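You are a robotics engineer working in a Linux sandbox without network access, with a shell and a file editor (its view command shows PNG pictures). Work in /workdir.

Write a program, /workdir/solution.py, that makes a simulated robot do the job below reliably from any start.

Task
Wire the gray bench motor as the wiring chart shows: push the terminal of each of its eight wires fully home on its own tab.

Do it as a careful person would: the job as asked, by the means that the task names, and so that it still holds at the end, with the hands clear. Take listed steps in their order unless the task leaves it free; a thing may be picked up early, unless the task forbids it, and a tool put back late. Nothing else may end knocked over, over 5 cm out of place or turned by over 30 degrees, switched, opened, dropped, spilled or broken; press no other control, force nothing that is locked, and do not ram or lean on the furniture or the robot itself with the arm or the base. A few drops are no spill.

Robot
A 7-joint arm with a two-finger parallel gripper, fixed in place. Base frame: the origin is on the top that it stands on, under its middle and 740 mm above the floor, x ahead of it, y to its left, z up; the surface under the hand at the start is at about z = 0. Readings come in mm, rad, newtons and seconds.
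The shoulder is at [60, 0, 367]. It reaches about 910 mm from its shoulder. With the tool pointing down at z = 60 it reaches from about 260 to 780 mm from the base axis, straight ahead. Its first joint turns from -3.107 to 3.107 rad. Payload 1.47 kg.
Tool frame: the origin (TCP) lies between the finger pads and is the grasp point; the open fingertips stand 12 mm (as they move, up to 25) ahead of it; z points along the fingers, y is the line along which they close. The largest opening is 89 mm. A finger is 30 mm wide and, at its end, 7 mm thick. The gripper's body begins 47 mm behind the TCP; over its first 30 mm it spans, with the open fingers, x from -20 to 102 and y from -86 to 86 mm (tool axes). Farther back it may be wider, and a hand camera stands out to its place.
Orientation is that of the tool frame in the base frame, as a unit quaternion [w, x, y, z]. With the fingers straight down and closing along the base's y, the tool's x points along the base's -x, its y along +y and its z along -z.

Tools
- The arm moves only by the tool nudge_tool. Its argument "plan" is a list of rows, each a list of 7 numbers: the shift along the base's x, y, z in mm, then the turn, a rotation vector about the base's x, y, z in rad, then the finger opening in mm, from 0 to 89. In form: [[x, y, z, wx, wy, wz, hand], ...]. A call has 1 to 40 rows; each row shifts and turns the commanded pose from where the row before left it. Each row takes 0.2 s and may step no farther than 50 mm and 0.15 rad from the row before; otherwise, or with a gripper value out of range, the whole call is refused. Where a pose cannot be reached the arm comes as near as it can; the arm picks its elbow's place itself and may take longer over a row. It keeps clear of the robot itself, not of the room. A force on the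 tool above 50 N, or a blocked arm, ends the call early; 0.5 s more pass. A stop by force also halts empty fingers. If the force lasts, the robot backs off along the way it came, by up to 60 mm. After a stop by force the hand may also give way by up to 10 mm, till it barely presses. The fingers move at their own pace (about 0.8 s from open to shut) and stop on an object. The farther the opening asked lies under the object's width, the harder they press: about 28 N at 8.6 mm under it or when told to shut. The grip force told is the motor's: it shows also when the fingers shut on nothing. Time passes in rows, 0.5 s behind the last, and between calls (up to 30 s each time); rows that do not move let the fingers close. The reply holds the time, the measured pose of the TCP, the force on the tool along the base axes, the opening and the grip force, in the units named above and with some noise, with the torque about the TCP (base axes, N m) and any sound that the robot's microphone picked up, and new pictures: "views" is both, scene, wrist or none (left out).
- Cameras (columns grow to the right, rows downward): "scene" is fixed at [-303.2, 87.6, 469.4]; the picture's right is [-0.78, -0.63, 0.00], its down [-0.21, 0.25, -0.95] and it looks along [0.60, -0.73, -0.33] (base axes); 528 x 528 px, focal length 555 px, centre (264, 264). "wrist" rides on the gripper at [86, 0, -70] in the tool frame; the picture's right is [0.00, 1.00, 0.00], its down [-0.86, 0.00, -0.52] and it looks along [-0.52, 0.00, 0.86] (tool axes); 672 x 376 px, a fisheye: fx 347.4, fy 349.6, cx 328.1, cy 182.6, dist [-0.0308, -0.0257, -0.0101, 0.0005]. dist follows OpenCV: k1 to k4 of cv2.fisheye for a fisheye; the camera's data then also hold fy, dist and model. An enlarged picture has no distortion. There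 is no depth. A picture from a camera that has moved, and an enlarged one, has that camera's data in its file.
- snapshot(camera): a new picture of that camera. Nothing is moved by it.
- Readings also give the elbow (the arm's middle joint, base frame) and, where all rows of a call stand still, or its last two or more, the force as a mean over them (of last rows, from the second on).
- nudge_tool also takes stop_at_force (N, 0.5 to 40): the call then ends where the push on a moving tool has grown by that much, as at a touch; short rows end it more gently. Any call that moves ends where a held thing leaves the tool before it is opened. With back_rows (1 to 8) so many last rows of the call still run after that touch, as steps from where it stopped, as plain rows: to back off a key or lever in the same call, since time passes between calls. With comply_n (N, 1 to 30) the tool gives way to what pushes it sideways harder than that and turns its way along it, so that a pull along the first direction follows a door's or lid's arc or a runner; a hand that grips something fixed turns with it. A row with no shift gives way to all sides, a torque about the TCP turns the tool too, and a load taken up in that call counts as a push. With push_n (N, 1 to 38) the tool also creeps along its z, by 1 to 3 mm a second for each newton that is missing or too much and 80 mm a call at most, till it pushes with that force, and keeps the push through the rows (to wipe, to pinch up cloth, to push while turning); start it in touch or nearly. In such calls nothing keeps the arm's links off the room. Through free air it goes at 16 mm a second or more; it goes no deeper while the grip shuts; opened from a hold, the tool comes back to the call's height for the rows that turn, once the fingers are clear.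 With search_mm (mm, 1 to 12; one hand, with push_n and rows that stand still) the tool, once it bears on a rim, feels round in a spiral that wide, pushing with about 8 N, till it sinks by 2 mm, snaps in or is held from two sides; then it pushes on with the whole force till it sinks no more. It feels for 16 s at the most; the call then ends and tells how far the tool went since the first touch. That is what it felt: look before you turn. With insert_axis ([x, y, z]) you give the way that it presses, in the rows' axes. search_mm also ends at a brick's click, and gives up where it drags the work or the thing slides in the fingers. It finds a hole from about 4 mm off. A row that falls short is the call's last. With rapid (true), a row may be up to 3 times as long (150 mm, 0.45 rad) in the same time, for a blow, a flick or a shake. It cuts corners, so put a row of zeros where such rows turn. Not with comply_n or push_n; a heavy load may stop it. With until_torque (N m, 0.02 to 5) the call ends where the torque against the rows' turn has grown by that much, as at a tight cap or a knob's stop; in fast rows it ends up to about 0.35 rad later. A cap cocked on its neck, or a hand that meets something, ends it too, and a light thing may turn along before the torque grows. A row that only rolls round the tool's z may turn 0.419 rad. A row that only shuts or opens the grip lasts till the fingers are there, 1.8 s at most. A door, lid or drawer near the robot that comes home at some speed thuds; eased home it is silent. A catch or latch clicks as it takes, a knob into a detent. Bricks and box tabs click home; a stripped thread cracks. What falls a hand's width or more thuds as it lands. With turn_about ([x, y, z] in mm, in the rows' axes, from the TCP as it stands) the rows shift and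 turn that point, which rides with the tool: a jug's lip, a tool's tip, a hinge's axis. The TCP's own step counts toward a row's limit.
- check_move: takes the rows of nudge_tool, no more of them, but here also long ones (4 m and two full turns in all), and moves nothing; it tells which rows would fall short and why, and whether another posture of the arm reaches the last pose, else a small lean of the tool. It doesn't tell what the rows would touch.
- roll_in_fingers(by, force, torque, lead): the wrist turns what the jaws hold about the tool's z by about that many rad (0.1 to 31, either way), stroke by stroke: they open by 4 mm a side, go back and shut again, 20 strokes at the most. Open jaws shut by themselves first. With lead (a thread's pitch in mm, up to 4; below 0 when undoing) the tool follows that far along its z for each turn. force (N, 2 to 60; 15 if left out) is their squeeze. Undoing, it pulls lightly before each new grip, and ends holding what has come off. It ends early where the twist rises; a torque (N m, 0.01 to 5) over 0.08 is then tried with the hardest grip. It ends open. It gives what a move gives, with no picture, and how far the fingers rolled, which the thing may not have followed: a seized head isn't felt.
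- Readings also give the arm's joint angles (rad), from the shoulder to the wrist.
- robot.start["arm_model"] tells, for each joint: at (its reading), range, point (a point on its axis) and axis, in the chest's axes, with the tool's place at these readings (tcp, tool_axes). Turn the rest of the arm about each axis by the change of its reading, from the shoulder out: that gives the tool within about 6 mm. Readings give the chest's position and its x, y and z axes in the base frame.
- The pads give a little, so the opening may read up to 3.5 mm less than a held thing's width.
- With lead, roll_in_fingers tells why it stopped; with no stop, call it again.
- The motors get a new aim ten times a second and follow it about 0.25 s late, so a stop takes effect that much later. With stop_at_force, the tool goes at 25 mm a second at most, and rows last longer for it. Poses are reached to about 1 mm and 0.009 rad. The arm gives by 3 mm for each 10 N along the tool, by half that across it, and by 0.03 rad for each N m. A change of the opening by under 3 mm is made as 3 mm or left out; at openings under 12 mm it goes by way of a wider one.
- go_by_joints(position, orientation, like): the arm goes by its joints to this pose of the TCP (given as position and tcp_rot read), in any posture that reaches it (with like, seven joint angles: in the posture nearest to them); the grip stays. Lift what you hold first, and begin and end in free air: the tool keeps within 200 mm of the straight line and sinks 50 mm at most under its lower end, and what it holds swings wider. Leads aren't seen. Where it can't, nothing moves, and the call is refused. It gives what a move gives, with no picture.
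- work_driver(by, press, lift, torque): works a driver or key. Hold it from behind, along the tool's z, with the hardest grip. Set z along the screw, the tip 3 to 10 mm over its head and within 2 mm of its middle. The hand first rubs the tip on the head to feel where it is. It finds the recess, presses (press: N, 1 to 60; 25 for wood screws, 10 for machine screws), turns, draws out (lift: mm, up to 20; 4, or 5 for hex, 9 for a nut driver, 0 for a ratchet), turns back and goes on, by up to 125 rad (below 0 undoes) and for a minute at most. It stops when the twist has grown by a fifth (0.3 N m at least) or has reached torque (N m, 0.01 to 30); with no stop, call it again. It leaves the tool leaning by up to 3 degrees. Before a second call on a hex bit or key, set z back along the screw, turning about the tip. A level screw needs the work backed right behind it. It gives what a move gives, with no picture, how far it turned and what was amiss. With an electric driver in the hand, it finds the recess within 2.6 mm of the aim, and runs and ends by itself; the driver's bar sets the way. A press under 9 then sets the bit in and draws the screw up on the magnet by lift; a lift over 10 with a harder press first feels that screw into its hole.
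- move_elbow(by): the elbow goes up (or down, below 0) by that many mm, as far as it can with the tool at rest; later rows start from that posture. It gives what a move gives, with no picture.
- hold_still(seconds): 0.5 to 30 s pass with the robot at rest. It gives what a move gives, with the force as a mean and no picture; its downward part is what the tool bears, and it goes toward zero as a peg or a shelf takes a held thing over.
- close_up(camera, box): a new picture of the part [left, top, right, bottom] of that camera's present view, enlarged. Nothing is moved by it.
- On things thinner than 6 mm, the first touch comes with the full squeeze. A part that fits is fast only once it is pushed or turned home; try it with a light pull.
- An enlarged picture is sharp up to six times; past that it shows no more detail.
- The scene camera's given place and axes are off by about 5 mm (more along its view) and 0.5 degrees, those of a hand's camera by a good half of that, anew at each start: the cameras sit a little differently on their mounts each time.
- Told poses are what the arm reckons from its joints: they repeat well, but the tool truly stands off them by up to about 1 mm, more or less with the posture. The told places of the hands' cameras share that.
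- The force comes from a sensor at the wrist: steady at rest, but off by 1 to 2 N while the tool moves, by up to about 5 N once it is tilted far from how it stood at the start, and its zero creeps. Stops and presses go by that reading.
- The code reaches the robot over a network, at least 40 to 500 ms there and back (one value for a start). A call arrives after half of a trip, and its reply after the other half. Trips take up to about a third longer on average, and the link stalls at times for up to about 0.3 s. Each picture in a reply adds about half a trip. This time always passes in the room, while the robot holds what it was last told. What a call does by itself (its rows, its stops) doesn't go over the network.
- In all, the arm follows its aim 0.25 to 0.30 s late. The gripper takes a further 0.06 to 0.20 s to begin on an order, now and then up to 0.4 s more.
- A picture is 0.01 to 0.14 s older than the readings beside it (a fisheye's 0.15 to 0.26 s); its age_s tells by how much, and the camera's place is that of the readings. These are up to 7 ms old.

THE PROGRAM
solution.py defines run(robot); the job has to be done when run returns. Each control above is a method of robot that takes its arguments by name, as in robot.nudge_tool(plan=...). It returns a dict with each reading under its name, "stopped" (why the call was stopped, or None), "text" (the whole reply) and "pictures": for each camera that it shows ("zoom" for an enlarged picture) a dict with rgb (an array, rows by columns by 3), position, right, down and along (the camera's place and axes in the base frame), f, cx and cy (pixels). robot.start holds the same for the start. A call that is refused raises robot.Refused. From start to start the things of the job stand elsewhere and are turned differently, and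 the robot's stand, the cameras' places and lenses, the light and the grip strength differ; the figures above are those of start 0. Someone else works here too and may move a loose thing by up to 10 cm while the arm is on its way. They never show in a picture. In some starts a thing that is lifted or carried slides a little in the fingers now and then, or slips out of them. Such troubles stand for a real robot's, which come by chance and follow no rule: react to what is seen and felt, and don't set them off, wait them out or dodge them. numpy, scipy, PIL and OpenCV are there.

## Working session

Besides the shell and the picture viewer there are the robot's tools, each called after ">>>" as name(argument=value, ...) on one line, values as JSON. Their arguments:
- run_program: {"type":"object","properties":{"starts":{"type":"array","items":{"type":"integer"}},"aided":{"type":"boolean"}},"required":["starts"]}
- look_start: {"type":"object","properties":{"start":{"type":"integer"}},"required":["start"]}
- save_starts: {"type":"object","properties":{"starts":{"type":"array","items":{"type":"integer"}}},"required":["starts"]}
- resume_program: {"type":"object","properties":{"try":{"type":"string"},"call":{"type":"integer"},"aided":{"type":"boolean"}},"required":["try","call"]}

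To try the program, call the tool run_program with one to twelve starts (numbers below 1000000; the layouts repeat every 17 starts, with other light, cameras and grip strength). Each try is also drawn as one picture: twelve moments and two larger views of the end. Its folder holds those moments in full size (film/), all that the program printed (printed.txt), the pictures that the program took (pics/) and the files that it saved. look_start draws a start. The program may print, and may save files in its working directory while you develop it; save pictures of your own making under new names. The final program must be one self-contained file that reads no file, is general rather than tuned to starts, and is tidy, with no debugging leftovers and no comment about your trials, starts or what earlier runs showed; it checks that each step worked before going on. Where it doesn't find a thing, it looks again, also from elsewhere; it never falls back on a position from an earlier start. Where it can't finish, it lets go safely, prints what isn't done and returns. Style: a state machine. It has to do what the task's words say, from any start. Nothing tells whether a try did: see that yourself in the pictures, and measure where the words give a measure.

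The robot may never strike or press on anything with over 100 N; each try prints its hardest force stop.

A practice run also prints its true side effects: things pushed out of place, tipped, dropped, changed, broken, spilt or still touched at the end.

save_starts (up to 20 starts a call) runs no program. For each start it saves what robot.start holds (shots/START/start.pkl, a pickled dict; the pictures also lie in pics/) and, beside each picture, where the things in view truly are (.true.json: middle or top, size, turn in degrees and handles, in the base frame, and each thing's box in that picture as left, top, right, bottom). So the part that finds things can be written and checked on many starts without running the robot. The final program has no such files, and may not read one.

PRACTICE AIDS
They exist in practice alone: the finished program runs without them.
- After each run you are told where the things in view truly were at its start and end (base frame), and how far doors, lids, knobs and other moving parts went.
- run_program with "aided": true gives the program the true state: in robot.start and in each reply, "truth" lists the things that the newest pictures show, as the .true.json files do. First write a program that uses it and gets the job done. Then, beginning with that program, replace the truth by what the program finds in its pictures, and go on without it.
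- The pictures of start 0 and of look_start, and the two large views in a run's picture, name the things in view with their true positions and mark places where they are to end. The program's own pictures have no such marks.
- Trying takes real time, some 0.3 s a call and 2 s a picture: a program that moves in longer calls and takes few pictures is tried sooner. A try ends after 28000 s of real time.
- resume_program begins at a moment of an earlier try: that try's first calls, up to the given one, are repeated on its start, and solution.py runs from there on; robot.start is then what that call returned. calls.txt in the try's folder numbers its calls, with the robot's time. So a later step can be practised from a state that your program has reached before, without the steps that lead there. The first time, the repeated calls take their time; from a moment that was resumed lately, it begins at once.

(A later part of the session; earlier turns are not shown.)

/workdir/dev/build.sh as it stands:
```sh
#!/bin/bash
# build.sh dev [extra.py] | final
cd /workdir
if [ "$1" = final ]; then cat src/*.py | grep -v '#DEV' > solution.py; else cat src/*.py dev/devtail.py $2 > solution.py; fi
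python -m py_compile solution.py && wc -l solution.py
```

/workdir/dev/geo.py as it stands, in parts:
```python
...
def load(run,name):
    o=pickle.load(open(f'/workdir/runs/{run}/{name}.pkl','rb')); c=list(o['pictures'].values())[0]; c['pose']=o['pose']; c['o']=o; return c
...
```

>>> run_program(starts=[112,113,114,115,116,1201,2303,3407,4510,5612,6715,7817])

```text
start 112: the program ran to its end; ended at 849 s after 462 calls; force stops 0; side effects: none; picture: runs/037_start112/film.png
truly, at the start (base frame, mm): white motor wire middle [313.0, 222.0, 12.0]; white spade terminal middle [374.0, 225.0, 3.0], turned -88.0 degrees; black motor wire middle [294.0, 192.0, 9.0]; black spade terminal middle [373.0, 151.0, 3.0], turned -86.0 degrees; green motor wire middle [272.0, 158.0, 8.0]; green spade terminal middle [351.0, 71.0, 3.0], turned -86.0 degrees; red motor wire middle [487.0, 217.0, 13.0]; red spade terminal middle [440.0, 204.0, 3.0], turned 94.0 degrees; orange motor wire middle [504.0, 204.0, 10.0]; orange spade terminal middle [446.0, 172.0, 3.0], turned 85.0 degrees; brown motor wire middle [522.0, 192.0, 8.0]; brown spade terminal middle [453.0, 144.0, 3.0], turned 87.0 degrees; blue motor wire middle [554.0, 179.0, 7.0]; blue spade terminal middle [491.0, 116.0, 3.0], turned 94.0 degrees; yellow motor wire middle [541.0, 151.0, 7.0]; yellow spade terminal middle [436.0, 71.0, 3.0], turned 88.0 degrees
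truly, at the end (base frame, mm): white motor wire middle [350.0, 213.0, 54.0]; white spade terminal middle [378.0, 246.0, 98.0], turned 0.0 degrees; black motor wire middle [323.0, 204.0, 42.0]; black spade terminal middle [348.0, 246.0, 98.0], turned 0.0 degrees; green motor wire middle [359.0, 196.0, 39.0]; green spade terminal middle [440.0, 246.0, 98.0], turned 0.0 degrees; red motor wire middle [448.0, 216.0, 37.0]; red spade terminal middle [421.0, 246.0, 56.0], turned 0.0 degrees; orange motor wire middle [476.0, 207.0, 30.0]; orange spade terminal middle [451.0, 246.0, 56.0], turned 0.0 degrees; brown motor wire middle [446.0, 197.0, 24.0]; brown spade terminal middle [391.0, 246.0, 56.0], turned 0.0 degrees; blue motor wire middle [464.0, 193.0, 36.0]; blue spade terminal middle [408.0, 246.0, 98.0], turned 0.0 degrees; yellow motor wire middle [442.0, 176.0, 16.0]; yellow spade terminal middle [361.0, 246.0, 56.0], turned 0.0 degrees
All eight terminals are home.

start 113: the program ran to its end; ended at 995 s after 551 calls; force stops 0; side effects: none; picture: runs/037_start113/film.png
truly, at the start (base frame, mm): white motor wire middle [405.0, 221.0, 12.0]; white spade terminal middle [462.0, 218.0, 3.0], turned -83.0 degrees; black motor wire middle [365.0, 204.0, 9.0]; black spade terminal middle [415.0, 166.0, 3.0], turned -91.0 degrees; green motor wire middle [364.0, 176.0, 8.0]; green spade terminal middle [449.0, 102.0, 3.0], turned -93.0 degrees; red motor wire middle [613.0, 236.0, 18.0]; red spade terminal middle [590.0, 218.0, 3.0], turned 83.0 degrees; orange motor wire middle [616.0, 215.0, 10.0]; orange spade terminal middle [567.0, 186.0, 3.0], turned 89.0 degrees; brown motor wire middle [640.0, 197.0, 8.0]; brown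 spade terminal middle [594.0, 150.0, 3.0], turned 85.0 degrees; blue motor wire middle [636.0, 181.0, 7.0]; blue spade terminal middle [548.0, 116.0, 3.0], turned 96.0 degrees; yellow motor wire middle [642.0, 154.0, 6.0]; yellow spade terminal middle [539.0, 59.0, 3.0], turned 82.0 degrees
truly, at the end (base frame, mm): white motor wire middle [449.0, 211.0, 57.0]; white spade terminal middle [478.0, 245.0, 98.0], turned 0.0 degrees; black motor wire middle [426.0, 199.0, 51.0]; black spade terminal middle [448.0, 245.0, 98.0], turned 0.0 degrees; green motor wire middle [469.0, 192.0, 36.0]; green spade terminal middle [540.0, 245.0, 98.0], turned 0.0 degrees; red motor wire middle [549.0, 214.0, 46.0]; red spade terminal middle [521.0, 245.0, 56.0], turned 0.0 degrees; orange motor wire middle [576.0, 205.0, 33.0]; orange spade terminal middle [551.0, 245.0, 56.0], turned 0.0 degrees; brown motor wire middle [540.0, 197.0, 25.0]; brown spade terminal middle [491.0, 245.0, 56.0], turned 0.0 degrees; blue motor wire middle [574.0, 196.0, 36.0]; blue spade terminal middle [508.0, 245.0, 98.0], turned 0.0 degrees; yellow motor wire middle [554.0, 179.0, 17.0]; yellow spade terminal middle [461.0, 245.0, 56.0], turned 0.0 degrees
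All eight terminals are home.

start 114: the program ran to its end; ended at 832 s after 535 calls; force stops 0; side effects: none; picture: runs/037_start114/film.png
truly, at the start (base frame, mm): white motor wire middle [274.0, -391.0, 12.0]; white spade terminal middle [255.0, -438.0, 3.0], turned -175.0 degrees; black motor wire middle [255.0, -386.0, 9.0]; black spade terminal middle [225.0, -459.0, 3.0], turned 175.0 degrees; green motor wire middle [223.0, -361.0, 8.0]; green spade terminal middle [139.0, -438.0, 3.0], turned 173.0 degrees; red motor wire middle [274.0, -590.0, 13.0]; red spade terminal middle [272.0, -547.0, 3.0], turned -3.0 degrees; orange motor wire middle [256.0, -596.0, 10.0]; orange spade terminal middle [236.0, -530.0, 3.0], turned -1.0 degrees; brown motor wire middle [249.0, -635.0, 8.0]; brown spade terminal middle [207.0, -580.0, 3.0], turned -8.0 degrees; blue motor wire middle [229.0, -638.0, 7.0]; blue spade terminal middle [171.0, -553.0, 3.0], turned -6.0 degrees; yellow motor wire middle [213.0, -650.0, 6.0]; yellow spade terminal middle [137.0, -549.0, 3.0], turned 0.0 degrees
truly, at the end (base frame, mm): white motor wire middle [266.0, -452.0, 52.0]; white spade terminal middle [296.0, -478.0, 98.0], turned -90.0 degrees; black motor wire middle [253.0, -426.0, 42.0]; black spade terminal middle [296.0, -448.0, 98.0], turned -90.0 degrees; green motor wire middle [243.0, -468.0, 37.0]; green spade terminal middle [296.0, -540.0, 98.0], turned -90.0 degrees; red motor wire middle [268.0, -548.0, 34.0]; red spade terminal middle [296.0, -521.0, 56.0], turned -90.0 degrees; orange motor wire middle [259.0, -572.0, 25.0]; orange spade terminal middle [296.0, -551.0, 56.0], turned -90.0 degrees; brown motor wire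 middle [246.0, -547.0, 26.0]; brown spade terminal middle [296.0, -491.0, 56.0], turned -90.0 degrees; blue motor wire middle [244.0, -571.0, 36.0]; blue spade terminal middle [296.0, -508.0, 98.0], turned -90.0 degrees; yellow motor wire middle [228.0, -547.0, 16.0]; yellow spade terminal middle [296.0, -461.0, 56.0], turned -90.0 degrees
All eight terminals are home.

start 115: the program ran to its end; ended at 835 s after 469 calls; force stops 0; side effects: none; picture: runs/037_start115/film.png
truly, at the start (base frame, mm): white motor wire middle [275.0, -340.0, 12.0]; white spade terminal middle [255.0, -385.0, 3.0], turned -180.0 degrees; black motor wire middle [246.0, -323.0, 9.0]; black spade terminal middle [186.0, -380.0, 3.0], turned 175.0 degrees; green motor wire middle [213.0, -314.0, 8.0]; green spade terminal middle [120.0, -386.0, 3.0], turned -172.0 degrees; red motor wire middle [278.0, -553.0, 14.0]; red spade terminal middle [257.0, -519.0, 3.0], turned 4.0 degrees; orange motor wire middle [265.0, -574.0, 10.0]; orange spade terminal middle [226.0, -538.0, 3.0], turned -3.0 degrees; brown motor wire middle [248.0, -588.0, 8.0]; brown spade terminal middle [194.0, -537.0, 3.0], turned 1.0 degrees; blue motor wire middle [232.0, -584.0, 7.0]; blue spade terminal middle [174.0, -494.0, 3.0], turned -1.0 degrees; yellow motor wire middle [208.0, -607.0, 6.0]; yellow spade terminal middle [115.0, -517.0, 3.0], turned -1.0 degrees
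truly, at the end (base frame, mm): white motor wire middle [260.0, -396.0, 63.0]; white spade terminal middle [296.0, -428.0, 98.0], turned -90.0 degrees; black motor wire middle [253.0, -369.0, 45.0]; black spade terminal middle [296.0, -398.0, 98.0], turned -90.0 degrees; green motor wire middle [244.0, -412.0, 39.0]; green spade terminal middle [296.0, -490.0, 98.0], turned -90.0 degrees; red motor wire middle [265.0, -499.0, 43.0]; red spade terminal middle [296.0, -471.0, 56.0], turned -90.0 degrees; orange motor wire middle [256.0, -527.0, 35.0]; orange spade terminal middle [296.0, -501.0, 56.0], turned -90.0 degrees; brown motor wire middle [247.0, -491.0, 24.0]; brown spade terminal middle [296.0, -441.0, 56.0], turned -90.0 degrees; blue motor wire middle [244.0, -522.0, 35.0]; blue spade terminal middle [296.0, -458.0, 98.0], turned -90.0 degrees; yellow motor wire middle [228.0, -497.0, 17.0]; yellow spade terminal middle [296.0, -411.0, 56.0], turned -90.0 degrees
All eight terminals are home.

start 116: the program ran to its end; ended at 803 s after 510 calls; force stops 0; side effects: none; picture: runs/037_start116/film.png
truly, at the start (base frame, mm): white motor wire middle [331.0, -341.0, 12.0]; white spade terminal middle [325.0, -389.0, 3.0], turned -180.0 degrees; black motor wire middle [298.0, -331.0, 9.0]; black spade terminal middle [253.0, -400.0, 3.0], turned -175.0 degrees; green motor wire middle [277.0, -312.0, 8.0]; green spade terminal middle [212.0, -393.0, 3.0], turned -179.0 degrees; red motor wire middle [318.0, -538.0, 13.0]; red spade terminal middle [311.0, -493.0, 3.0], turned -8.0 degrees; orange motor wire middle [312.0, -564.0, 10.0]; orange spade terminal middle [281.0, -514.0, 3.0], turned -3.0 degrees; brown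 motor wire middle [295.0, -571.0, 8.0]; brown spade terminal middle [248.0, -499.0, 3.0], turned 5.0 degrees; blue motor wire middle [278.0, -598.0, 7.0]; blue spade terminal middle [217.0, -527.0, 3.0], turned -2.0 degrees; yellow motor wire middle [263.0, -622.0, 6.0]; yellow spade terminal middle [184.0, -547.0, 3.0], turned -5.0 degrees
truly, at the end (base frame, mm): white motor wire middle [311.0, -398.0, 61.0]; white spade terminal middle [346.0, -428.0, 98.0], turned -90.0 degrees; black motor wire middle [303.0, -369.0, 45.0]; black spade terminal middle [346.0, -398.0, 98.0], turned -90.0 degrees; green motor wire middle [294.0, -420.0, 37.0]; green spade terminal middle [346.0, -490.0, 98.0], turned -90.0 degrees; red motor wire middle [316.0, -499.0, 39.0]; red spade terminal middle [346.0, -471.0, 56.0], turned -90.0 degrees; orange motor wire middle [306.0, -525.0, 32.0]; orange spade terminal middle [346.0, -501.0, 56.0], turned -90.0 degrees; brown motor wire middle [297.0, -494.0, 23.0]; brown spade terminal middle [346.0, -441.0, 56.0], turned -90.0 degrees; blue motor wire middle [298.0, -524.0, 37.0]; blue spade terminal middle [346.0, -458.0, 98.0], turned -90.0 degrees; yellow motor wire middle [283.0, -500.0, 16.0]; yellow spade terminal middle [346.0, -411.0, 56.0], turned -90.0 degrees
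All eight terminals are home.

start 1201: the program ran to its end; ended at 820 s after 499 calls; force stops 0; side effects: none; picture: runs/037_start1201/film.png
truly, at the start (base frame, mm): white motor wire middle [405.0, 221.0, 12.0]; white spade terminal middle [462.0, 218.0, 3.0], turned -83.0 degrees; black motor wire middle [365.0, 204.0, 9.0]; black spade terminal middle [415.0, 166.0, 3.0], turned -91.0 degrees; green motor wire middle [364.0, 176.0, 8.0]; green spade terminal middle [449.0, 102.0, 3.0], turned -93.0 degrees; red motor wire middle [613.0, 236.0, 18.0]; red spade terminal middle [590.0, 218.0, 3.0], turned 83.0 degrees; orange motor wire middle [616.0, 215.0, 10.0]; orange spade terminal middle [567.0, 186.0, 3.0], turned 89.0 degrees; brown motor wire middle [640.0, 197.0, 8.0]; brown spade terminal middle [594.0, 150.0, 3.0], turned 85.0 degrees; blue motor wire middle [636.0, 181.0, 7.0]; blue spade terminal middle [548.0, 116.0, 3.0], turned 96.0 degrees; yellow motor wire middle [642.0, 154.0, 6.0]; yellow spade terminal middle [539.0, 59.0, 3.0], turned 82.0 degrees
truly, at the end (base frame, mm): white motor wire middle [449.0, 211.0, 59.0]; white spade terminal middle [478.0, 245.0, 98.0], turned 0.0 degrees; black motor wire middle [425.0, 199.0, 52.0]; black spade terminal middle [448.0, 245.0, 98.0], turned 0.0 degrees; green motor wire middle [469.0, 192.0, 36.0]; green spade terminal middle [540.0, 245.0, 98.0], turned 0.0 degrees; red motor wire middle [549.0, 214.0, 46.0]; red spade terminal middle [521.0, 245.0, 56.0], turned 0.0 degrees; orange motor wire middle [576.0, 205.0, 33.0]; orange spade terminal middle [551.0, 245.0, 56.0], turned 0.0 degrees; brown motor wire middle [539.0, 197.0, 25.0]; brown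 spade terminal middle [491.0, 245.0, 56.0], turned 0.0 degrees; blue motor wire middle [574.0, 195.0, 36.0]; blue spade terminal middle [508.0, 245.0, 98.0], turned 0.0 degrees; yellow motor wire middle [553.0, 179.0, 17.0]; yellow spade terminal middle [461.0, 245.0, 56.0], turned 0.0 degrees
All eight terminals are home.

start 2303: the program ran to its end; ended at 856 s after 533 calls; force stops 0; side effects: none; picture: runs/037_start2303/film.png
truly, at the start (base frame, mm): white motor wire middle [281.0, -434.0, 13.0]; white spade terminal middle [262.0, -473.0, 3.0], turned 173.0 degrees; black motor wire middle [261.0, -425.0, 9.0]; black spade terminal middle [225.0, -491.0, 3.0], turned 176.0 degrees; green motor wire middle [214.0, -431.0, 8.0]; green spade terminal middle [141.0, -526.0, 3.0], turned -173.0 degrees; red motor wire middle [287.0, -664.0, 18.0]; red spade terminal middle [261.0, -646.0, 3.0], turned 4.0 degrees; orange motor wire middle [260.0, -656.0, 10.0]; orange spade terminal middle [227.0, -599.0, 3.0], turned 1.0 degrees; brown motor wire middle [248.0, -691.0, 8.0]; brown spade terminal middle [207.0, -646.0, 3.0], turned -5.0 degrees; blue motor wire middle [226.0, -681.0, 8.0]; blue spade terminal middle [170.0, -592.0, 3.0], turned -8.0 degrees; yellow motor wire middle [209.0, -689.0, 6.0]; yellow spade terminal middle [129.0, -579.0, 3.0], turned -8.0 degrees
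truly, at the end (base frame, mm): white motor wire middle [261.0, -501.0, 60.0]; white spade terminal middle [296.0, -528.0, 98.0], turned -90.0 degrees; black motor wire middle [253.0, -474.0, 44.0]; black spade terminal middle [296.0, -498.0, 98.0], turned -90.0 degrees; green motor wire middle [244.0, -515.0, 37.0]; green spade terminal middle [296.0, -590.0, 98.0], turned -90.0 degrees; red motor wire middle [265.0, -598.0, 46.0]; red spade terminal middle [296.0, -571.0, 56.0], turned -90.0 degrees; orange motor wire middle [258.0, -625.0, 27.0]; orange spade terminal middle [296.0, -601.0, 56.0], turned -90.0 degrees; brown motor wire middle [244.0, -595.0, 34.0]; brown spade terminal middle [296.0, -541.0, 56.0], turned -90.0 degrees; blue motor wire middle [246.0, -623.0, 37.0]; blue spade terminal middle [296.0, -558.0, 98.0], turned -90.0 degrees; yellow motor wire middle [230.0, -602.0, 17.0]; yellow spade terminal middle [296.0, -511.0, 56.0], turned -90.0 degrees
The step lift did not work: stopped in row 7: the held thing left the tool; the commanded pose is now the measured one
All eight terminals are home.

start 3407: the program ran to its end; ended at 796 s after 464 calls; force stops 0; side effects: none; picture: runs/037_start3407/film.png
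truly, at the start (base frame, mm): white motor wire middle [321.0, -382.0, 13.0]; white spade terminal middle [286.0, -415.0, 3.0], turned -177.0 degrees; black motor wire middle [302.0, -360.0, 9.0]; black spade terminal middle [249.0, -403.0, 3.0], turned 180.0 degrees; green motor wire middle [257.0, -383.0, 9.0]; green spade terminal middle [173.0, -475.0, 3.0], turned -179.0 degrees; red motor wire middle [328.0, -606.0, 15.0]; red spade terminal middle [306.0, -574.0, 3.0], turned -1.0 degrees; orange motor wire middle [309.0, -607.0, 10.0]; orange spade terminal middle [276.0, -550.0, 3.0], turned -4.0 degrees; brown motor wire middle [294.0, -626.0, 8.0]; brown spade terminal middle [246.0, -560.0, 3.0], turned 1.0 degrees; blue motor wire middle [278.0, -644.0, 7.0]; blue spade terminal middle [216.0, -567.0, 3.0], turned 3.0 degrees; yellow motor wire middle [256.0, -654.0, 6.0]; yellow spade terminal middle [168.0, -563.0, 3.0], turned -7.0 degrees
truly, at the end (base frame, mm): white motor wire middle [309.0, -444.0, 67.0]; white spade terminal middle [346.0, -478.0, 98.0], turned -90.0 degrees; black motor wire middle [301.0, -420.0, 50.0]; black spade terminal middle [346.0, -448.0, 98.0], turned -90.0 degrees; green motor wire middle [293.0, -467.0, 38.0]; green spade terminal middle [346.0, -540.0, 98.0], turned -90.0 degrees; red motor wire middle [315.0, -550.0, 43.0]; red spade terminal middle [346.0, -521.0, 56.0], turned -90.0 degrees; orange motor wire middle [307.0, -574.0, 29.0]; orange spade terminal middle [346.0, -551.0, 56.0], turned -90.0 degrees; brown motor wire middle [299.0, -550.0, 24.0]; brown spade terminal middle [346.0, -491.0, 56.0], turned -90.0 degrees; blue motor wire middle [294.0, -569.0, 37.0]; blue spade terminal middle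 [346.0, -508.0, 98.0], turned -90.0 degrees; yellow motor wire middle [278.0, -547.0, 17.0]; yellow spade terminal middle [346.0, -461.0, 56.0], turned -90.0 degrees
The step part_wires did not work: stopped in row 3: the force on the tool changed by as much as was asked; the commanded pose now lies on the row's line, as far along as the tool got
All eight terminals are home.

start 4510: the program ran to its end; ended at 729 s after 435 calls; force stops 0; side effects: none; picture: runs/037_start4510/film.png
truly, at the start (base frame, mm): white motor wire middle [320.0, -346.0, 12.0]; white spade terminal middle [302.0, -396.0, 3.0], turned -174.0 degrees; black motor wire middle [296.0, -340.0, 9.0]; black spade terminal middle [258.0, -416.0, 3.0], turned -178.0 degrees; green motor wire middle [276.0, -297.0, 8.0]; green spade terminal middle [196.0, -358.0, 3.0], turned 173.0 degrees; red motor wire middle [324.0, -561.0, 16.0]; red spade terminal middle [300.0, -552.0, 3.0], turned -6.0 degrees; orange motor wire middle [318.0, -559.0, 10.0]; orange spade terminal middle [279.0, -502.0, 3.0], turned 5.0 degrees; brown motor wire middle [298.0, -587.0, 9.0]; brown spade terminal middle [246.0, -533.0, 3.0], turned -2.0 degrees; blue motor wire middle [279.0, -596.0, 7.0]; blue spade terminal middle [217.0, -522.0, 3.0], turned 2.0 degrees; yellow motor wire middle [260.0, -597.0, 6.0]; yellow spade terminal middle [180.0, -495.0, 3.0], turned -7.0 degrees
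truly, at the end (base frame, mm): white motor wire middle [311.0, -398.0, 59.0]; white spade terminal middle [346.0, -428.0, 98.0], turned -90.0 degrees; black motor wire middle [304.0, -373.0, 42.0]; black spade terminal middle [346.0, -398.0, 98.0], turned -89.0 degrees; green motor wire middle [296.0, -411.0, 38.0]; green spade terminal middle [346.0, -490.0, 98.0], turned -90.0 degrees; red motor wire middle [315.0, -496.0, 48.0]; red spade terminal middle [346.0, -471.0, 56.0], turned -90.0 degrees; orange motor wire middle [312.0, -530.0, 25.0]; orange spade terminal middle [346.0, -501.0, 56.0], turned -90.0 degrees; brown motor wire middle [296.0, -500.0, 30.0]; brown spade terminal middle [346.0, -441.0, 56.0], turned -90.0 degrees; blue motor wire middle [295.0, -519.0, 36.0]; blue spade terminal middle [346.0, -458.0, 98.0], turned -90.0 degrees; yellow motor wire middle [278.0, -498.0, 17.0]; yellow spade terminal middle [346.0, -411.0, 56.0], turned -90.0 degrees
All eight terminals are home.

start 5612: the program ran to its end; ended at 857 s after 525 calls; force stops 0; side effects: none; picture: runs/037_start5612/film.png
truly, at the start (base frame, mm): white motor wire middle [447.0, 273.0, 12.0]; white spade terminal middle [500.0, 259.0, 3.0], turned -88.0 degrees; black motor wire middle [428.0, 248.0, 9.0]; black spade terminal middle [493.0, 202.0, 3.0], turned -88.0 degrees; green motor wire middle [405.0, 218.0, 8.0]; green spade terminal middle [471.0, 128.0, 3.0], turned -90.0 degrees; red motor wire middle [637.0, 274.0, 13.0]; red spade terminal middle [592.0, 271.0, 3.0], turned 97.0 degrees; orange motor wire middle [676.0, 265.0, 10.0]; orange spade terminal middle [646.0, 226.0, 3.0], turned 89.0 degrees; brown motor wire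 middle [661.0, 240.0, 9.0]; brown spade terminal middle [582.0, 200.0, 3.0], turned 87.0 degrees; blue motor wire middle [703.0, 233.0, 7.0]; blue spade terminal middle [636.0, 178.0, 3.0], turned 90.0 degrees; yellow motor wire middle [695.0, 220.0, 6.0]; yellow spade terminal middle [585.0, 160.0, 3.0], turned 98.0 degrees
truly, at the end (base frame, mm): white motor wire middle [497.0, 260.0, 61.0]; white spade terminal middle [528.0, 295.0, 98.0], turned 0.0 degrees; black motor wire middle [470.0, 252.0, 46.0]; black spade terminal middle [498.0, 295.0, 98.0], turned 0.0 degrees; green motor wire middle [519.0, 243.0, 38.0]; green spade terminal middle [590.0, 295.0, 98.0], turned 0.0 degrees; red motor wire middle [599.0, 267.0, 36.0]; red spade terminal middle [571.0, 295.0, 56.0], turned 0.0 degrees; orange motor wire middle [625.0, 256.0, 33.0]; orange spade terminal middle [601.0, 295.0, 56.0], turned 0.0 degrees; brown motor wire middle [598.0, 248.0, 24.0]; brown spade terminal middle [541.0, 295.0, 56.0], turned 0.0 degrees; blue motor wire middle [614.0, 242.0, 37.0]; blue spade terminal middle [558.0, 295.0, 98.0], turned 0.0 degrees; yellow motor wire middle [597.0, 225.0, 17.0]; yellow spade terminal middle [511.0, 295.0, 56.0], turned 0.0 degrees
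All eight terminals are home.

start 6715: the program ran to its end; ended at 851 s after 514 calls; force stops 1, the hardest at 50 N; side effects: none; picture: runs/037_start6715/film.png
truly, at the start (base frame, mm): white motor wire middle [225.0, -399.0, 12.0]; white spade terminal middle [210.0, -454.0, 3.0], turned 175.0 degrees; black motor wire middle [198.0, -386.0, 9.0]; black spade terminal middle [158.0, -458.0, 3.0], turned -179.0 degrees; green motor wire middle [160.0, -368.0, 8.0]; green spade terminal middle [70.0, -444.0, 3.0], turned 180.0 degrees; red motor wire middle [234.0, -612.0, 17.0]; red spade terminal middle [210.0, -589.0, 3.0], turned 0.0 degrees; orange motor wire middle [209.0, -605.0, 10.0]; orange spade terminal middle [176.0, -545.0, 3.0], turned -1.0 degrees; brown motor wire middle [192.0, -615.0, 8.0]; brown spade terminal middle [145.0, -538.0, 3.0], turned 6.0 degrees; blue motor wire middle [184.0, -657.0, 7.0]; blue spade terminal middle [123.0, -596.0, 3.0], turned 8.0 degrees; yellow motor wire middle [161.0, -667.0, 6.0]; yellow spade terminal middle [72.0, -587.0, 3.0], turned 7.0 degrees
truly, at the end (base frame, mm): white motor wire middle [211.0, -449.0, 59.0]; white spade terminal middle [246.0, -478.0, 98.0], turned -90.0 degrees; black motor wire middle [203.0, -423.0, 44.0]; black spade terminal middle [246.0, -448.0, 98.0], turned -90.0 degrees; green motor wire middle [193.0, -466.0, 39.0]; green spade terminal middle [246.0, -540.0, 98.0], turned -90.0 degrees; red motor wire middle [218.0, -551.0, 42.0]; red spade terminal middle [246.0, -521.0, 56.0], turned -90.0 degrees; orange motor wire middle [208.0, -578.0, 30.0]; orange spade terminal middle [246.0, -551.0, 56.0], turned -90.0 degrees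; brown motor wire middle [198.0, -545.0, 23.0]; brown spade terminal middle [246.0, -491.0, 56.0], turned -90.0 degrees; blue motor wire middle [193.0, -563.0, 36.0]; blue spade terminal middle [246.0, -508.0, 98.0], turned -90.0 degrees; yellow motor wire middle [177.0, -541.0, 16.0]; yellow spade terminal middle [246.0, -461.0, 56.0], turned -90.0 degrees
The step part_wires did not work: stopped in row 10: the force on the tool passed its limit at 50 N (the readings are from after the stop); the commanded pose is now the measured one
The step part_wires did not work: stopped in row 10: the force on the tool changed by as much as was asked; the commanded pose now lies on the row's line, as far along as the tool got
All eight terminals are home.

start 7817: the program ran to its end; ended at 984 s after 495 calls; force stops 0; side effects: none; picture: runs/037_start7817/film.png
truly, at the start (base frame, mm): white motor wire middle [331.0, -341.0, 12.0]; white spade terminal middle [325.0, -389.0, 3.0], turned -180.0 degrees; black motor wire middle [298.0, -331.0, 9.0]; black spade terminal middle [253.0, -400.0, 3.0], turned -175.0 degrees; green motor wire middle [277.0, -312.0, 8.0]; green spade terminal middle [212.0, -393.0, 3.0], turned -179.0 degrees; red motor wire middle [318.0, -538.0, 13.0]; red spade terminal middle [311.0, -493.0, 3.0], turned -8.0 degrees; orange motor wire middle [312.0, -564.0, 10.0]; orange spade terminal middle [281.0, -514.0, 3.0], turned -3.0 degrees; brown motor wire middle [295.0, -571.0, 8.0]; brown spade terminal middle [248.0, -499.0, 3.0], turned 5.0 degrees; blue motor wire middle [278.0, -598.0, 7.0]; blue spade terminal middle [217.0, -527.0, 3.0], turned -2.0 degrees; yellow motor wire middle [263.0, -622.0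, 6.0]; yellow spade terminal middle [184.0, -547.0, 3.0], turned -5.0 degrees
truly, at the end (base frame, mm): white motor wire middle [311.0, -399.0, 60.0]; white spade terminal middle [346.0, -428.0, 98.0], turned -90.0 degrees; black motor wire middle [303.0, -369.0, 45.0]; black spade terminal middle [346.0, -398.0, 98.0], turned -90.0 degrees; green motor wire middle [293.0, -418.0, 37.0]; green spade terminal middle [346.0, -490.0, 98.0], turned -90.0 degrees; red motor wire middle [315.0, -500.0, 40.0]; red spade terminal middle [346.0, -471.0, 56.0], turned -90.0 degrees; orange motor wire middle [306.0, -525.0, 31.0]; orange spade terminal middle [346.0, -501.0, 56.0], turned -90.0 degrees; brown motor wire middle [297.0, -495.0, 23.0]; brown spade terminal middle [346.0, -441.0, 56.0], turned -90.0 degrees; blue motor wire middle [295.0, -520.0, 36.0]; blue spade terminal middle [346.0, -458.0, 98.0], turned -90.0 degrees; yellow motor wire middle [280.0, -495.0, 16.0]; yellow spade terminal middle [346.0, -411.0, 56.0], turned -90.0 degrees
All eight terminals are home.
```

```bash
cd /workdir; ls runs/037_start6715 | head; ls runs/037_start6715/pics | wc -l; head -c 600 runs/037_start6715/calls.txt; grep -n -i 'limit\|stopped' runs/037_start6715/calls.txt | head -20
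```

```text
calls.txt
film
film.png
pics
printed.txt
solution.py
164
1 0.1 s snapshot
2 0.3 s snapshot
3 0.5 s snapshot
4 2.0 s nudge_tool
5 4.5 s nudge_tool
6 5.6 s hold_still
7 5.8 s close_up
8 7.6 s nudge_tool
9 7.8 s check_move
10 9.8 s nudge_tool
11 11.0 s hold_still
12 11.1 s close_up
13 11.5 s check_move
14 13.4 s nudge_tool
15 14.5 s hold_still
16 14.7 s close_up
17 15.1 s check_move
18 17.9 s nudge_tool
19 19.0 s hold_still
20 19.2 s close_up
21 19.6 s check_move
22 21.3 s nudge_tool
23 22.5 s hold_still
24 22.6 s close_up
25 23.1 s check_move
26 24.6 s nudge_tool
27 25.8 s hold_still
28 25.9 s close_up
29 26.3 s check_move
30 28.4 s nudge_tool
31 29.5
```

View /workdir/runs/037_start6715/film.png

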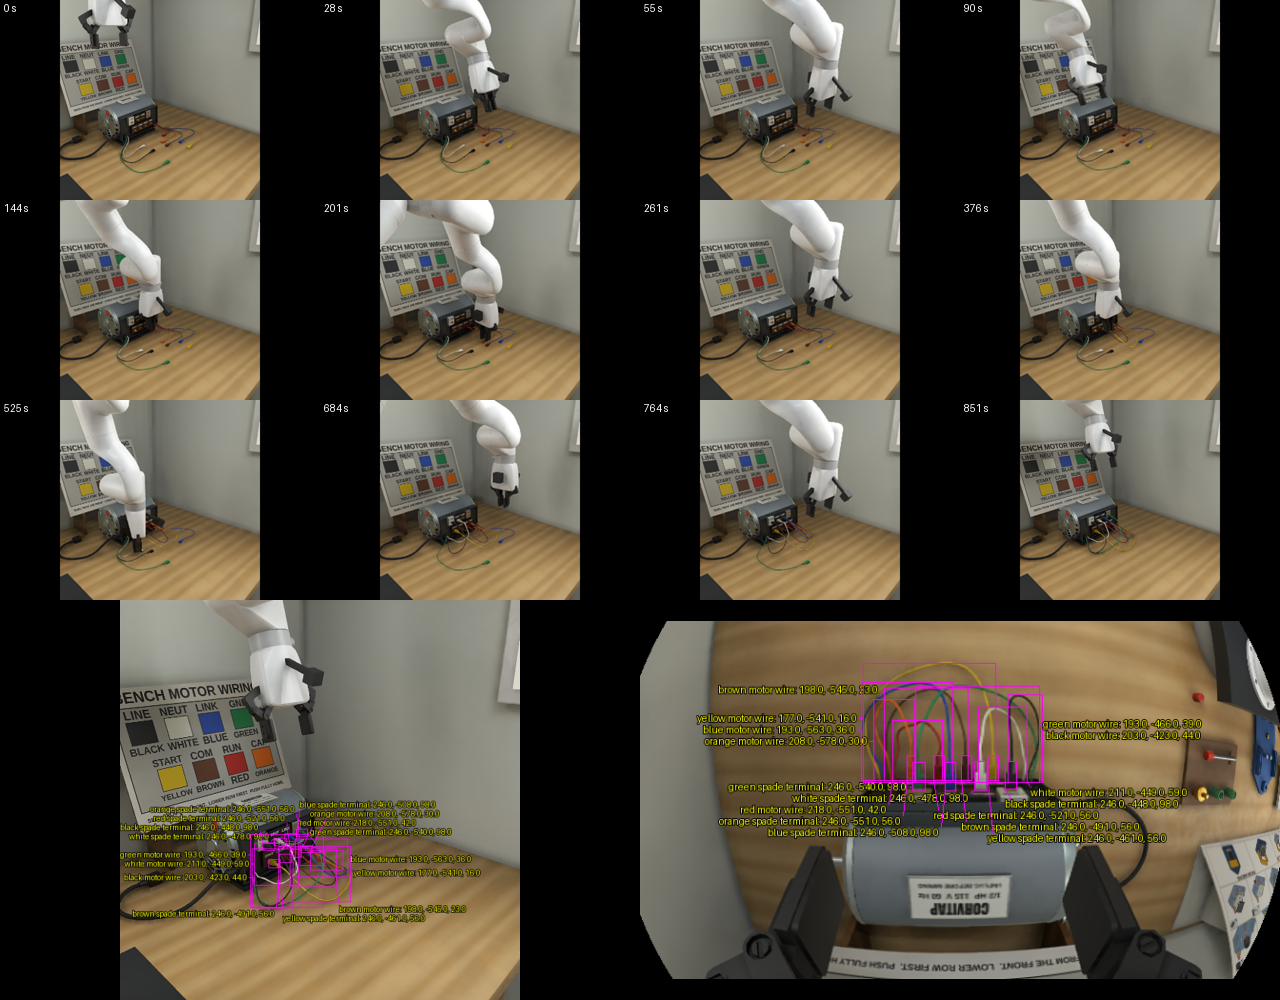

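```bash
cd /workdir; dev/build.sh dev; ls runs/037_start6715/pics | head -8; cat runs/037_start6715/pics/$(ls runs/037_start6715/pics | grep json | sed -n 20p)
```

```text
1751 solution.py
000_scene.json
000_scene.png
000_wrist.json
000_wrist.png
001_wrist.json
001_wrist.png
002_scene.json
002_scene.png
{"position": [104.7, -443.8, 139.9], "right": [0.0801, 0.9968, 0.0043], "down": [0.7318, -0.0618, 0.6788], "along": [0.6768, -0.0513, -0.7344], "f": 1319.4, "cx": 368.3, "cy": 496.5, "age_s": 0.198}
```

>>> run_program(starts=[6715,3407], aided=true)

```text
start 6715: the program ran to its end; ended at 782 s after 470 calls; force stops 0; side effects: none; picture: runs/038_start6715/film.png
truly, at the start (base frame, mm): white motor wire middle [225.0, -399.0, 12.0]; white spade terminal middle [210.0, -454.0, 3.0], turned 175.0 degrees; black motor wire middle [198.0, -386.0, 9.0]; black spade terminal middle [158.0, -458.0, 3.0], turned -179.0 degrees; green motor wire middle [160.0, -368.0, 8.0]; green spade terminal middle [70.0, -444.0, 3.0], turned 180.0 degrees; red motor wire middle [234.0, -612.0, 17.0]; red spade terminal middle [210.0, -589.0, 3.0], turned 0.0 degrees; orange motor wire middle [209.0, -605.0, 10.0]; orange spade terminal middle [176.0, -545.0, 3.0], turned -1.0 degrees; brown motor wire middle [192.0, -615.0, 8.0]; brown spade terminal middle [145.0, -538.0, 3.0], turned 6.0 degrees; blue motor wire middle [184.0, -657.0, 7.0]; blue spade terminal middle [123.0, -596.0, 3.0], turned 8.0 degrees; yellow motor wire middle [161.0, -667.0, 6.0]; yellow spade terminal middle [72.0, -587.0, 3.0], turned 7.0 degrees
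truly, at the end (base frame, mm): white motor wire middle [212.0, -449.0, 58.0]; white spade terminal middle [246.0, -478.0, 98.0], turned -90.0 degrees; black motor wire middle [203.0, -422.0, 44.0]; black spade terminal middle [246.0, -448.0, 98.0], turned -90.0 degrees; green motor wire middle [193.0, -466.0, 39.0]; green spade terminal middle [246.0, -540.0, 98.0], turned -90.0 degrees; red motor wire middle [218.0, -551.0, 42.0]; red spade terminal middle [246.0, -521.0, 56.0], turned -90.0 degrees; orange motor wire middle [208.0, -578.0, 30.0]; orange spade terminal middle [246.0, -551.0, 56.0], turned -90.0 degrees; brown motor wire middle [198.0, -546.0, 22.0]; brown spade terminal middle [246.0, -491.0, 56.0], turned -90.0 degrees; blue motor wire middle [193.0, -563.0, 37.0]; blue spade terminal middle [246.0, -508.0, 98.0], turned -90.0 degrees; yellow motor wire middle [177.0, -541.0, 16.0]; yellow spade terminal middle [246.0, -461.0, 56.0], turned -90.0 degrees
All eight terminals are home.

start 3407: the program ran to its end; ended at 815 s after 473 calls; force stops 0; side effects: none; picture: runs/038_start3407/film.png
truly, at the start (base frame, mm): white motor wire middle [321.0, -382.0, 13.0]; white spade terminal middle [286.0, -415.0, 3.0], turned -177.0 degrees; black motor wire middle [302.0, -360.0, 9.0]; black spade terminal middle [249.0, -403.0, 3.0], turned 180.0 degrees; green motor wire middle [257.0, -383.0, 9.0]; green spade terminal middle [173.0, -475.0, 3.0], turned -179.0 degrees; red motor wire middle [328.0, -606.0, 15.0]; red spade terminal middle [306.0, -574.0, 3.0], turned -1.0 degrees; orange motor wire middle [309.0, -607.0, 10.0]; orange spade terminal middle [276.0, -550.0, 3.0], turned -4.0 degrees; brown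 motor wire middle [294.0, -626.0, 8.0]; brown spade terminal middle [246.0, -560.0, 3.0], turned 1.0 degrees; blue motor wire middle [278.0, -644.0, 7.0]; blue spade terminal middle [216.0, -567.0, 3.0], turned 3.0 degrees; yellow motor wire middle [256.0, -654.0, 6.0]; yellow spade terminal middle [168.0, -563.0, 3.0], turned -7.0 degrees
truly, at the end (base frame, mm): white motor wire middle [309.0, -444.0, 67.0]; white spade terminal middle [346.0, -478.0, 98.0], turned -90.0 degrees; black motor wire middle [301.0, -420.0, 50.0]; black spade terminal middle [346.0, -448.0, 98.0], turned -90.0 degrees; green motor wire middle [293.0, -466.0, 38.0]; green spade terminal middle [346.0, -540.0, 98.0], turned -90.0 degrees; red motor wire middle [315.0, -552.0, 43.0]; red spade terminal middle [346.0, -521.0, 56.0], turned -90.0 degrees; orange motor wire middle [308.0, -577.0, 29.0]; orange spade terminal middle [346.0, -551.0, 56.0], turned -90.0 degrees; brown motor wire middle [297.0, -544.0, 24.0]; brown spade terminal middle [346.0, -491.0, 56.0], turned -90.0 degrees; blue motor wire middle [294.0, -569.0, 36.0]; blue spade terminal middle [346.0, -508.0, 98.0], turned -90.0 degrees; yellow motor wire middle [278.0, -546.0, 17.0]; yellow spade terminal middle [346.0, -461.0, 56.0], turned -90.0 degrees
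All eight terminals are home.
```

```bash
cd /workdir; python - <<'E'
import json,glob,re
import numpy as np
d='runs/037_start6715'
calls=[l.split() for l in open(d+'/calls.txt')]
pics=sorted(glob.glob(d+'/pics/*.json'))[2:]
k=0; line=''
for c in calls:
    name=c[3]
    if name in('snapshot','close_up'):
        j=json.load(open(pics[k])); p=np.array(j['position'])-[259.5,-506,0]
        print(line,'|',c[0],c[1],pics[k].split('/')[-1][:3],p.round(0),np.round(j['along'],2)); line=''; k+=1
    else: line+={'nudge_tool':'n','check_move':'c','hold_still':'h','go_by_joints':'J'}[name]
E
grep -n 'replan\|sweep' runs/038_start6715/log.txt
```

```text
 | 1 0.1 001 [-153.  176.  489.] [ 0.52  0.   -0.86]
 | 2 0.3 002 [-622.  545.  472.] [ 0.65 -0.67 -0.35]
 | 3 0.5 003 [-154.  176.  489.] [ 0.52  0.   -0.86]
nnh | 7 5.8 008 [-230.   79.  544.] [ 0.2   0.   -0.98]
ncnh | 12 11.1 014 [-194.   -1.  269.] [ 0.51  0.01 -0.86]
cnh | 16 14.7 018 [-143.  -94.  190.] [ 0.43  0.3  -0.86]
cnh | 20 19.2 023 [-146.  105.  190.] [ 0.43 -0.29 -0.86]
cnh | 24 22.6 027 [-135.    5.  169.] [ 0.51  0.01 -0.86]
cnh | 28 25.9 032 [-160.    5.  117.] [ 0.83  0.   -0.56]
cnh | 32 29.6 037 [-206.    1.  295.] [ 0.19  0.   -0.98]
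cnh | 36 32.0 041 [-218.   22.  295.] [ 0.19  0.   -0.98]
cnh | 40 34.7 046 [-194.  -16.  295.] [ 0.19  0.   -0.98]
h | 42 36.2 048 [-194.  -16.  295.] [ 0.19  0.   -0.98]
cnh | 46 40.3 053 [-280.   -1.  289.] [ 0.97  0.01 -0.24]
cnh | 50 44.7 057 [-98. -84. 320.] [ 0.11 -0.   -0.99]
cnh | 54 48.1 062 [-100.   84.  319.] [ 0.1   0.   -0.99]
cnh | 58 51.5 066 [-287.   -0.  254.] [ 0.62  0.   -0.79]
cnnh | 63 63.0 073 [-155.   62.  140.] [ 0.68 -0.05 -0.73]
cnhnncnnncnncnh | 79 87.5 093 [-98. -84. 319.] [ 0.1   0.   -0.99]
cnh | 83 91.0 098 [-99.  85. 320.] [ 0.1   0.   -0.99]
cnh | 87 94.5 102 [-288.   -0.  254.] [ 0.62  0.   -0.79]
cnnh | 92 108.2 109 [ -60. -181.  157.] [ 0.06  0.52 -0.85]
cnhnnnnnh | 102 123.2 121 [ -57. -182.  126.] [ 0.06  0.51 -0.86]
nh | 105 136.0 125 [-132.  -16.  148.] [ 0.52  0.01 -0.85]
nhnnnnnnnnnncnncnh | 124 163.5 147 [-100.  -85.  319.] [ 0.11  0.01 -0.99]
cnh | 128 167.1 151 [-98.  85. 319.] [ 0.1  0.  -1. ]
cnh | 132 170.7 156 [-288.    0.  254.] [ 0.62  0.   -0.78]
Jcnnh | 138 185.8 163 [ -84. -137.  157.] [ 0.01  0.52 -0.85]
cnnnnhnnnnnh | 151 210.6 178 [-104. -137.  125.] [ 0.    0.52 -0.86]
nh | 154 221.9 182 [-134.  -47.  144.] [ 0.55  0.01 -0.84]
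nhnnnnnnnnnncnncnh | 173 248.8 203 [-98. -85. 319.] [ 0.11  0.01 -0.99]
cnh | 177 252.2 207 [-99.  86. 319.] [ 0.1  -0.   -0.99]
cnh | 181 255.5 211 [-288.   -1.  254.] [ 0.62  0.01 -0.79]
cnnh | 186 270.0 217 [-103. -130.  158.] [-0.05  0.51 -0.86]
cnhnnnnnh | 196 285.0 228 [-101. -130.  125.] [-0.06  0.52 -0.85]
nh | 199 297.0 232 [-132.   16.  148.] [ 0.52  0.   -0.86]
nhnnnnnnnnnncnncnh | 218 324.6 252 [-99. -84. 319.] [ 0.11 -0.   -0.99]
cnh | 222 328.0 256 [-99.  85. 320.] [ 0.1   0.   -0.99]
cnh | 226 331.4 261 [-288.   -0.  253.] [ 0.62  0.   -0.79]
Jcnnh | 232 347.4 268 [-173. -178.  158.] [-0.06  0.51 -0.86]
cnhnnnnnh | 242 363.0 278 [-175. -178.  125.] [-0.06  0.52 -0.85]
nnh | 246 379.8 283 [-134.   44.  145.] [ 0.54  0.01 -0.84]
nhnnnnnnnnnncnncnh | 265 406.9 303 [-128.  -99.  219.] [ 0.42  0.3  -0.86]
cnh | 269 411.3 307 [-130.  110.  220.] [ 0.43 -0.3  -0.85]
cnh | 273 415.0 311 [-84.  -0. 280.] [ 0.28  0.   -0.96]
cnh | 277 419.6 316 [-99. -84. 319.] [ 0.11 -0.   -0.99]
cnh | 281 423.0 320 [-99.  85. 320.] [ 0.1   0.   -0.99]
cnh | 285 426.4 324 [-288.    0.  254.] [ 0.62  0.01 -0.79]
cnnh | 290 442.8 330 [-107.   15.  158.] [ 0.27  0.44 -0.86]
cnncnncnh | 300 456.8 340 [-100.  -85.  319.] [ 0.1   0.   -0.99]
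cnh | 304 460.2 344 [-98.  85. 320.] [ 0.1   0.   -0.99]
cnh | 308 463.6 348 [-288.   -0.  254.] [ 0.62  0.   -0.78]
cnnh | 313 480.2 354 [-105.   15.  159.] [ 0.27  0.44 -0.86]
cnncnncnh | 323 494.4 364 [-100.  -86.  319.] [ 0.11  0.01 -0.99]
cnh | 327 497.9 369 [-99.  85. 319.] [ 0.11 -0.   -0.99]
cnh | 331 501.4 373 [-287.   -0.  254.] [ 0.62  0.   -0.79]
cnnh | 336 520.2 378 [-105.   15.  157.] [ 0.27  0.44 -0.85]
cnhnnnnnh | 346 536.1 389 [-109.   16.  125.] [ 0.28  0.43 -0.86]
nnh | 350 550.5 393 [ 45.  27. 191.] [-0.52  0.   -0.85]
nhnnnnnnnnnnnncnh | 368 581.9 412 [-98. -84. 318.] [ 0.1  0.  -1. ]
cnh | 372 585.3 417 [-100.   84.  320.] [ 0.11  0.   -0.99]
cnh | 376 588.9 421 [-287.    0.  253.] [ 0.62 -0.   -0.79]
Jcnnh | 382 606.6 427 [-113.  -22.  156.] [ 0.1   0.51 -0.85]
cnhnnnnnh | 392 622.0 438 [-118.  -22.  125.] [ 0.1   0.51 -0.86]
nnh | 396 636.3 442 [ 45.  57. 189.] [-0.52  0.   -0.86]
nhnnnnnnnnnnnncnh | 414 666.6 461 [-99. -84. 318.] [ 0.11 -0.   -0.99]
cnh | 418 670.0 465 [-99.  84. 320.] [ 0.1   0.   -0.99]
cnh | 422 673.4 469 [-287.   -1.  254.] [ 0.62  0.   -0.79]
cnnh | 427 690.5 475 [-122. -182.  158.] [-0.06  0.51 -0.86]
cnhnnnnnh | 437 706.6 485 [-137. -183.  126.] [-0.06  0.51 -0.86]
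nnh | 441 723.2 490 [-126.   -2.  189.] [ 0.52  0.01 -0.86]
nhnnnnnnnnnnnncnh | 459 750.0 508 [-99. -84. 320.] [ 0.1  -0.   -0.99]
cnh | 463 753.4 512 [-100.   85.  320.] [ 0.11  0.01 -0.99]
cnh | 467 756.8 516 [-287.    0.  253.] [ 0.62 -0.   -0.79]
cnnh | 472 772.8 522 [-205.  -14.  158.] [ 0.11  0.5  -0.86]
cnhnnnnnh | 482 788.8 532 [-203.  -14.  125.] [ 0.1   0.51 -0.86]
nnh | 486 805.0 537 [ 42. -34. 192.] [-0.49  0.   -0.87]
nhnnnnnnnnnnnncnh | 504 834.0 555 [-128. -100.  218.] [ 0.42  0.3  -0.85]
cnh | 508 838.2 559 [-130.  110.  220.] [ 0.43 -0.29 -0.86]
cnh | 512 841.8 563 [-83.   0. 280.] [ 0.27 -0.   -0.96]
49:[62s c64] replan 5 False ('ends', 64, 35.0, [9.8, 0.0, 23.9], [0.21, -0.02])
80:[104s c93] replan 2 True ('sides', 23, 17.0, [-12.0, 0.0, 23.4], [0.07, 0.0])
133:[180s c139] replan 3 True ('sides', 13, 19.0, [-12.0, 0.0, 22.3], [-0.0, 0.0])
135:[180s c139] sweep [-12.   0.   0.]
191:[266s c189] replan 1 True ('sides', 0, 17.0, [-12.0, 0.0, 22.3], [-0.0, -0.0])
244:[342s c235] replan 0 True ('sides', 0, 17.0, [-12.0, 0.0, 22.3], [0.0, -0.0])
308:[440s c293] replan 5 True ('sides', 9, 17.0, [7.5, 0.0, 22.6], [-0.07, -0.08])
362:[532s c339] replan 4 True ('sides', 7, 17.0, [7.5, 0.0, 22.3], [0.0, -0.0])
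415:[620s c384] replan 6 True ('sides', 10, 17.0, [-7.5, -0.0, 22.3], [-0.0, 0.0])
468:[705s c429] replan 7 True ('sides', 0, 17.0, [7.5, -0.0, 22.3], [0.0, -0.0])
```

```bash
cd /workdir; cp solution.py /tmp/keep.py; cat > solution.py <<'E'
import pickle
def run(robot):
    s=robot.start
    print(s['text'][:1500])
    p=robot.snapshot(camera='scene')
    robot.close_up(camera='scene', box=[60,120,360,420])
    robot.snapshot(camera='wrist')
E
sed -n 286,296p runs/037_start6715/calls.txt; sed -n 300,325p runs/038_start6715/log.txt
```

```text
286 434.2 s check_move
287 436.9 s nudge_tool
288 441.6 s nudge_tool
289 442.7 s hold_still
290 442.8 s close_up
291 444.3 s check_move
292 446.9 s nudge_tool
293 447.8 s nudge_tool
294 447.9 s check_move
295 451.2 s nudge_tool
296 452.5 s nudge_tool
[424s c287] loose {5: (-79, 79, 3, -128, 0, 0), 4: (-101, 50, 3, -99, 0, 0), 6: (-137, -90, 3, 96, 0, 0), 7: (-190, 63, 3, -94, 0, 0)}
[424s c287] == choose 0
[424s c288] plan 5 plug in 290 ('sides', 6, 17.0, [7.5, 0.0, 22.3], [-0.0, -0.0])
[424s c288] == approach 5
   c289 n8 w17 [-74.9  85.1 184.2] yaw51.7 tilt0.3 F [-0.1 -0.5 -0.5] 16.8 0.0 j-0.2,0.0,0.7,0.9  
   c290 n20 w17 [-74.6  84.1  88.7] yaw51.5 tilt-0.1 F [-0.2 -0.7 -0.5] 16.8 0.0 j-0.1,0.1,0.4,0.9  
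[440s c292] view 47
[440s c292] close look [-78.61  79.21   3.3 ] -128.9 [0.1  0.58 0.  ] [0.94 0.79] free [-79.31  78.32   5.35] [-129.    6.    1.] [0.96 0.89]
[440s c293] replan 5 True ('sides', 9, 17.0, [7.5, 0.0, 22.6], [-0.07, -0.08])
[440s c293] == part_wires 5
   c294 n13 w17 [-72.3  87.3  39.3] yaw51.5 tilt-5.7 F [ 0.3 -0.3 -0.4] 16.8 0.2 j-0.2,0.0,0.2,1.0  
[446s c294] == pick 5
   c296 n4 w17 [-73.   86.4  28.4] yaw51.0 tilt-6.2 F [-0.  -0.5 -0.3] 16.8 0.0 j-0.2,0.0,0.2,1.0  
   c297 n10 w17 [-73.3  85.9  26.8] yaw51.0 tilt-6.2 F [ 0.1 -0.8 -0.3] 16.8 0.1 j-0.2,0.0,0.2,1.0  stopped in row 6: the force on the tool changed by as much as was aske
   c298 n1 w17 [-73.3  85.9  26.8] yaw51.0 tilt-6.2 F [ 0.3 -0.6 -0.3] 16.8 0.0 j-0.2,0.0,0.2,1.0  
[451s c298] down [-0.1  -0.07 -0.2 ]
   c299 n1 w0 [-73.3  85.9  26.8] yaw51.0 tilt-6.2 F [ 0.2 -0.7 -0.3] 10.8 28.2 j-0.2,0.0,0.2,1.0  
[452s c299] == lift 5
[452s c299] sidestep [0. 0. 0.]
   c300 n8 w0 [-71.2  88.3  56.7] yaw51.0 tilt-6.2 F [-0.  -0.3 -0.6] 10.8 28.0 j-0.2,0.0,0.2,1.0  
[456s c302] view 48
[456s c302] agreement 0.82 [0. 0. 0.] [-0.  0.]
[456s c302] hold [ 7.48  0.   22.4 ] [ 7.48 -0.   22.4 ] 10.8 ('TRUE', array([ 7.93,  0.64, 22.63]), 96)
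[456s c302] == carry 5
   c303 n40 w0 [-61.9  27.8 145.6] yaw179.7 tilt-0.3 F [ 0.3 -0.4 -0.6] 10.8 28.5 j0.1,-0.0,0.6,-1.3  
   c304 n8 w0 [-42.7  27.8 120.1] yaw179.7 tilt-0.3 F [-0.1 -0.5 -0.6] 10.8 27.6 j0.1,-0.1,0.6,-1.2  
```

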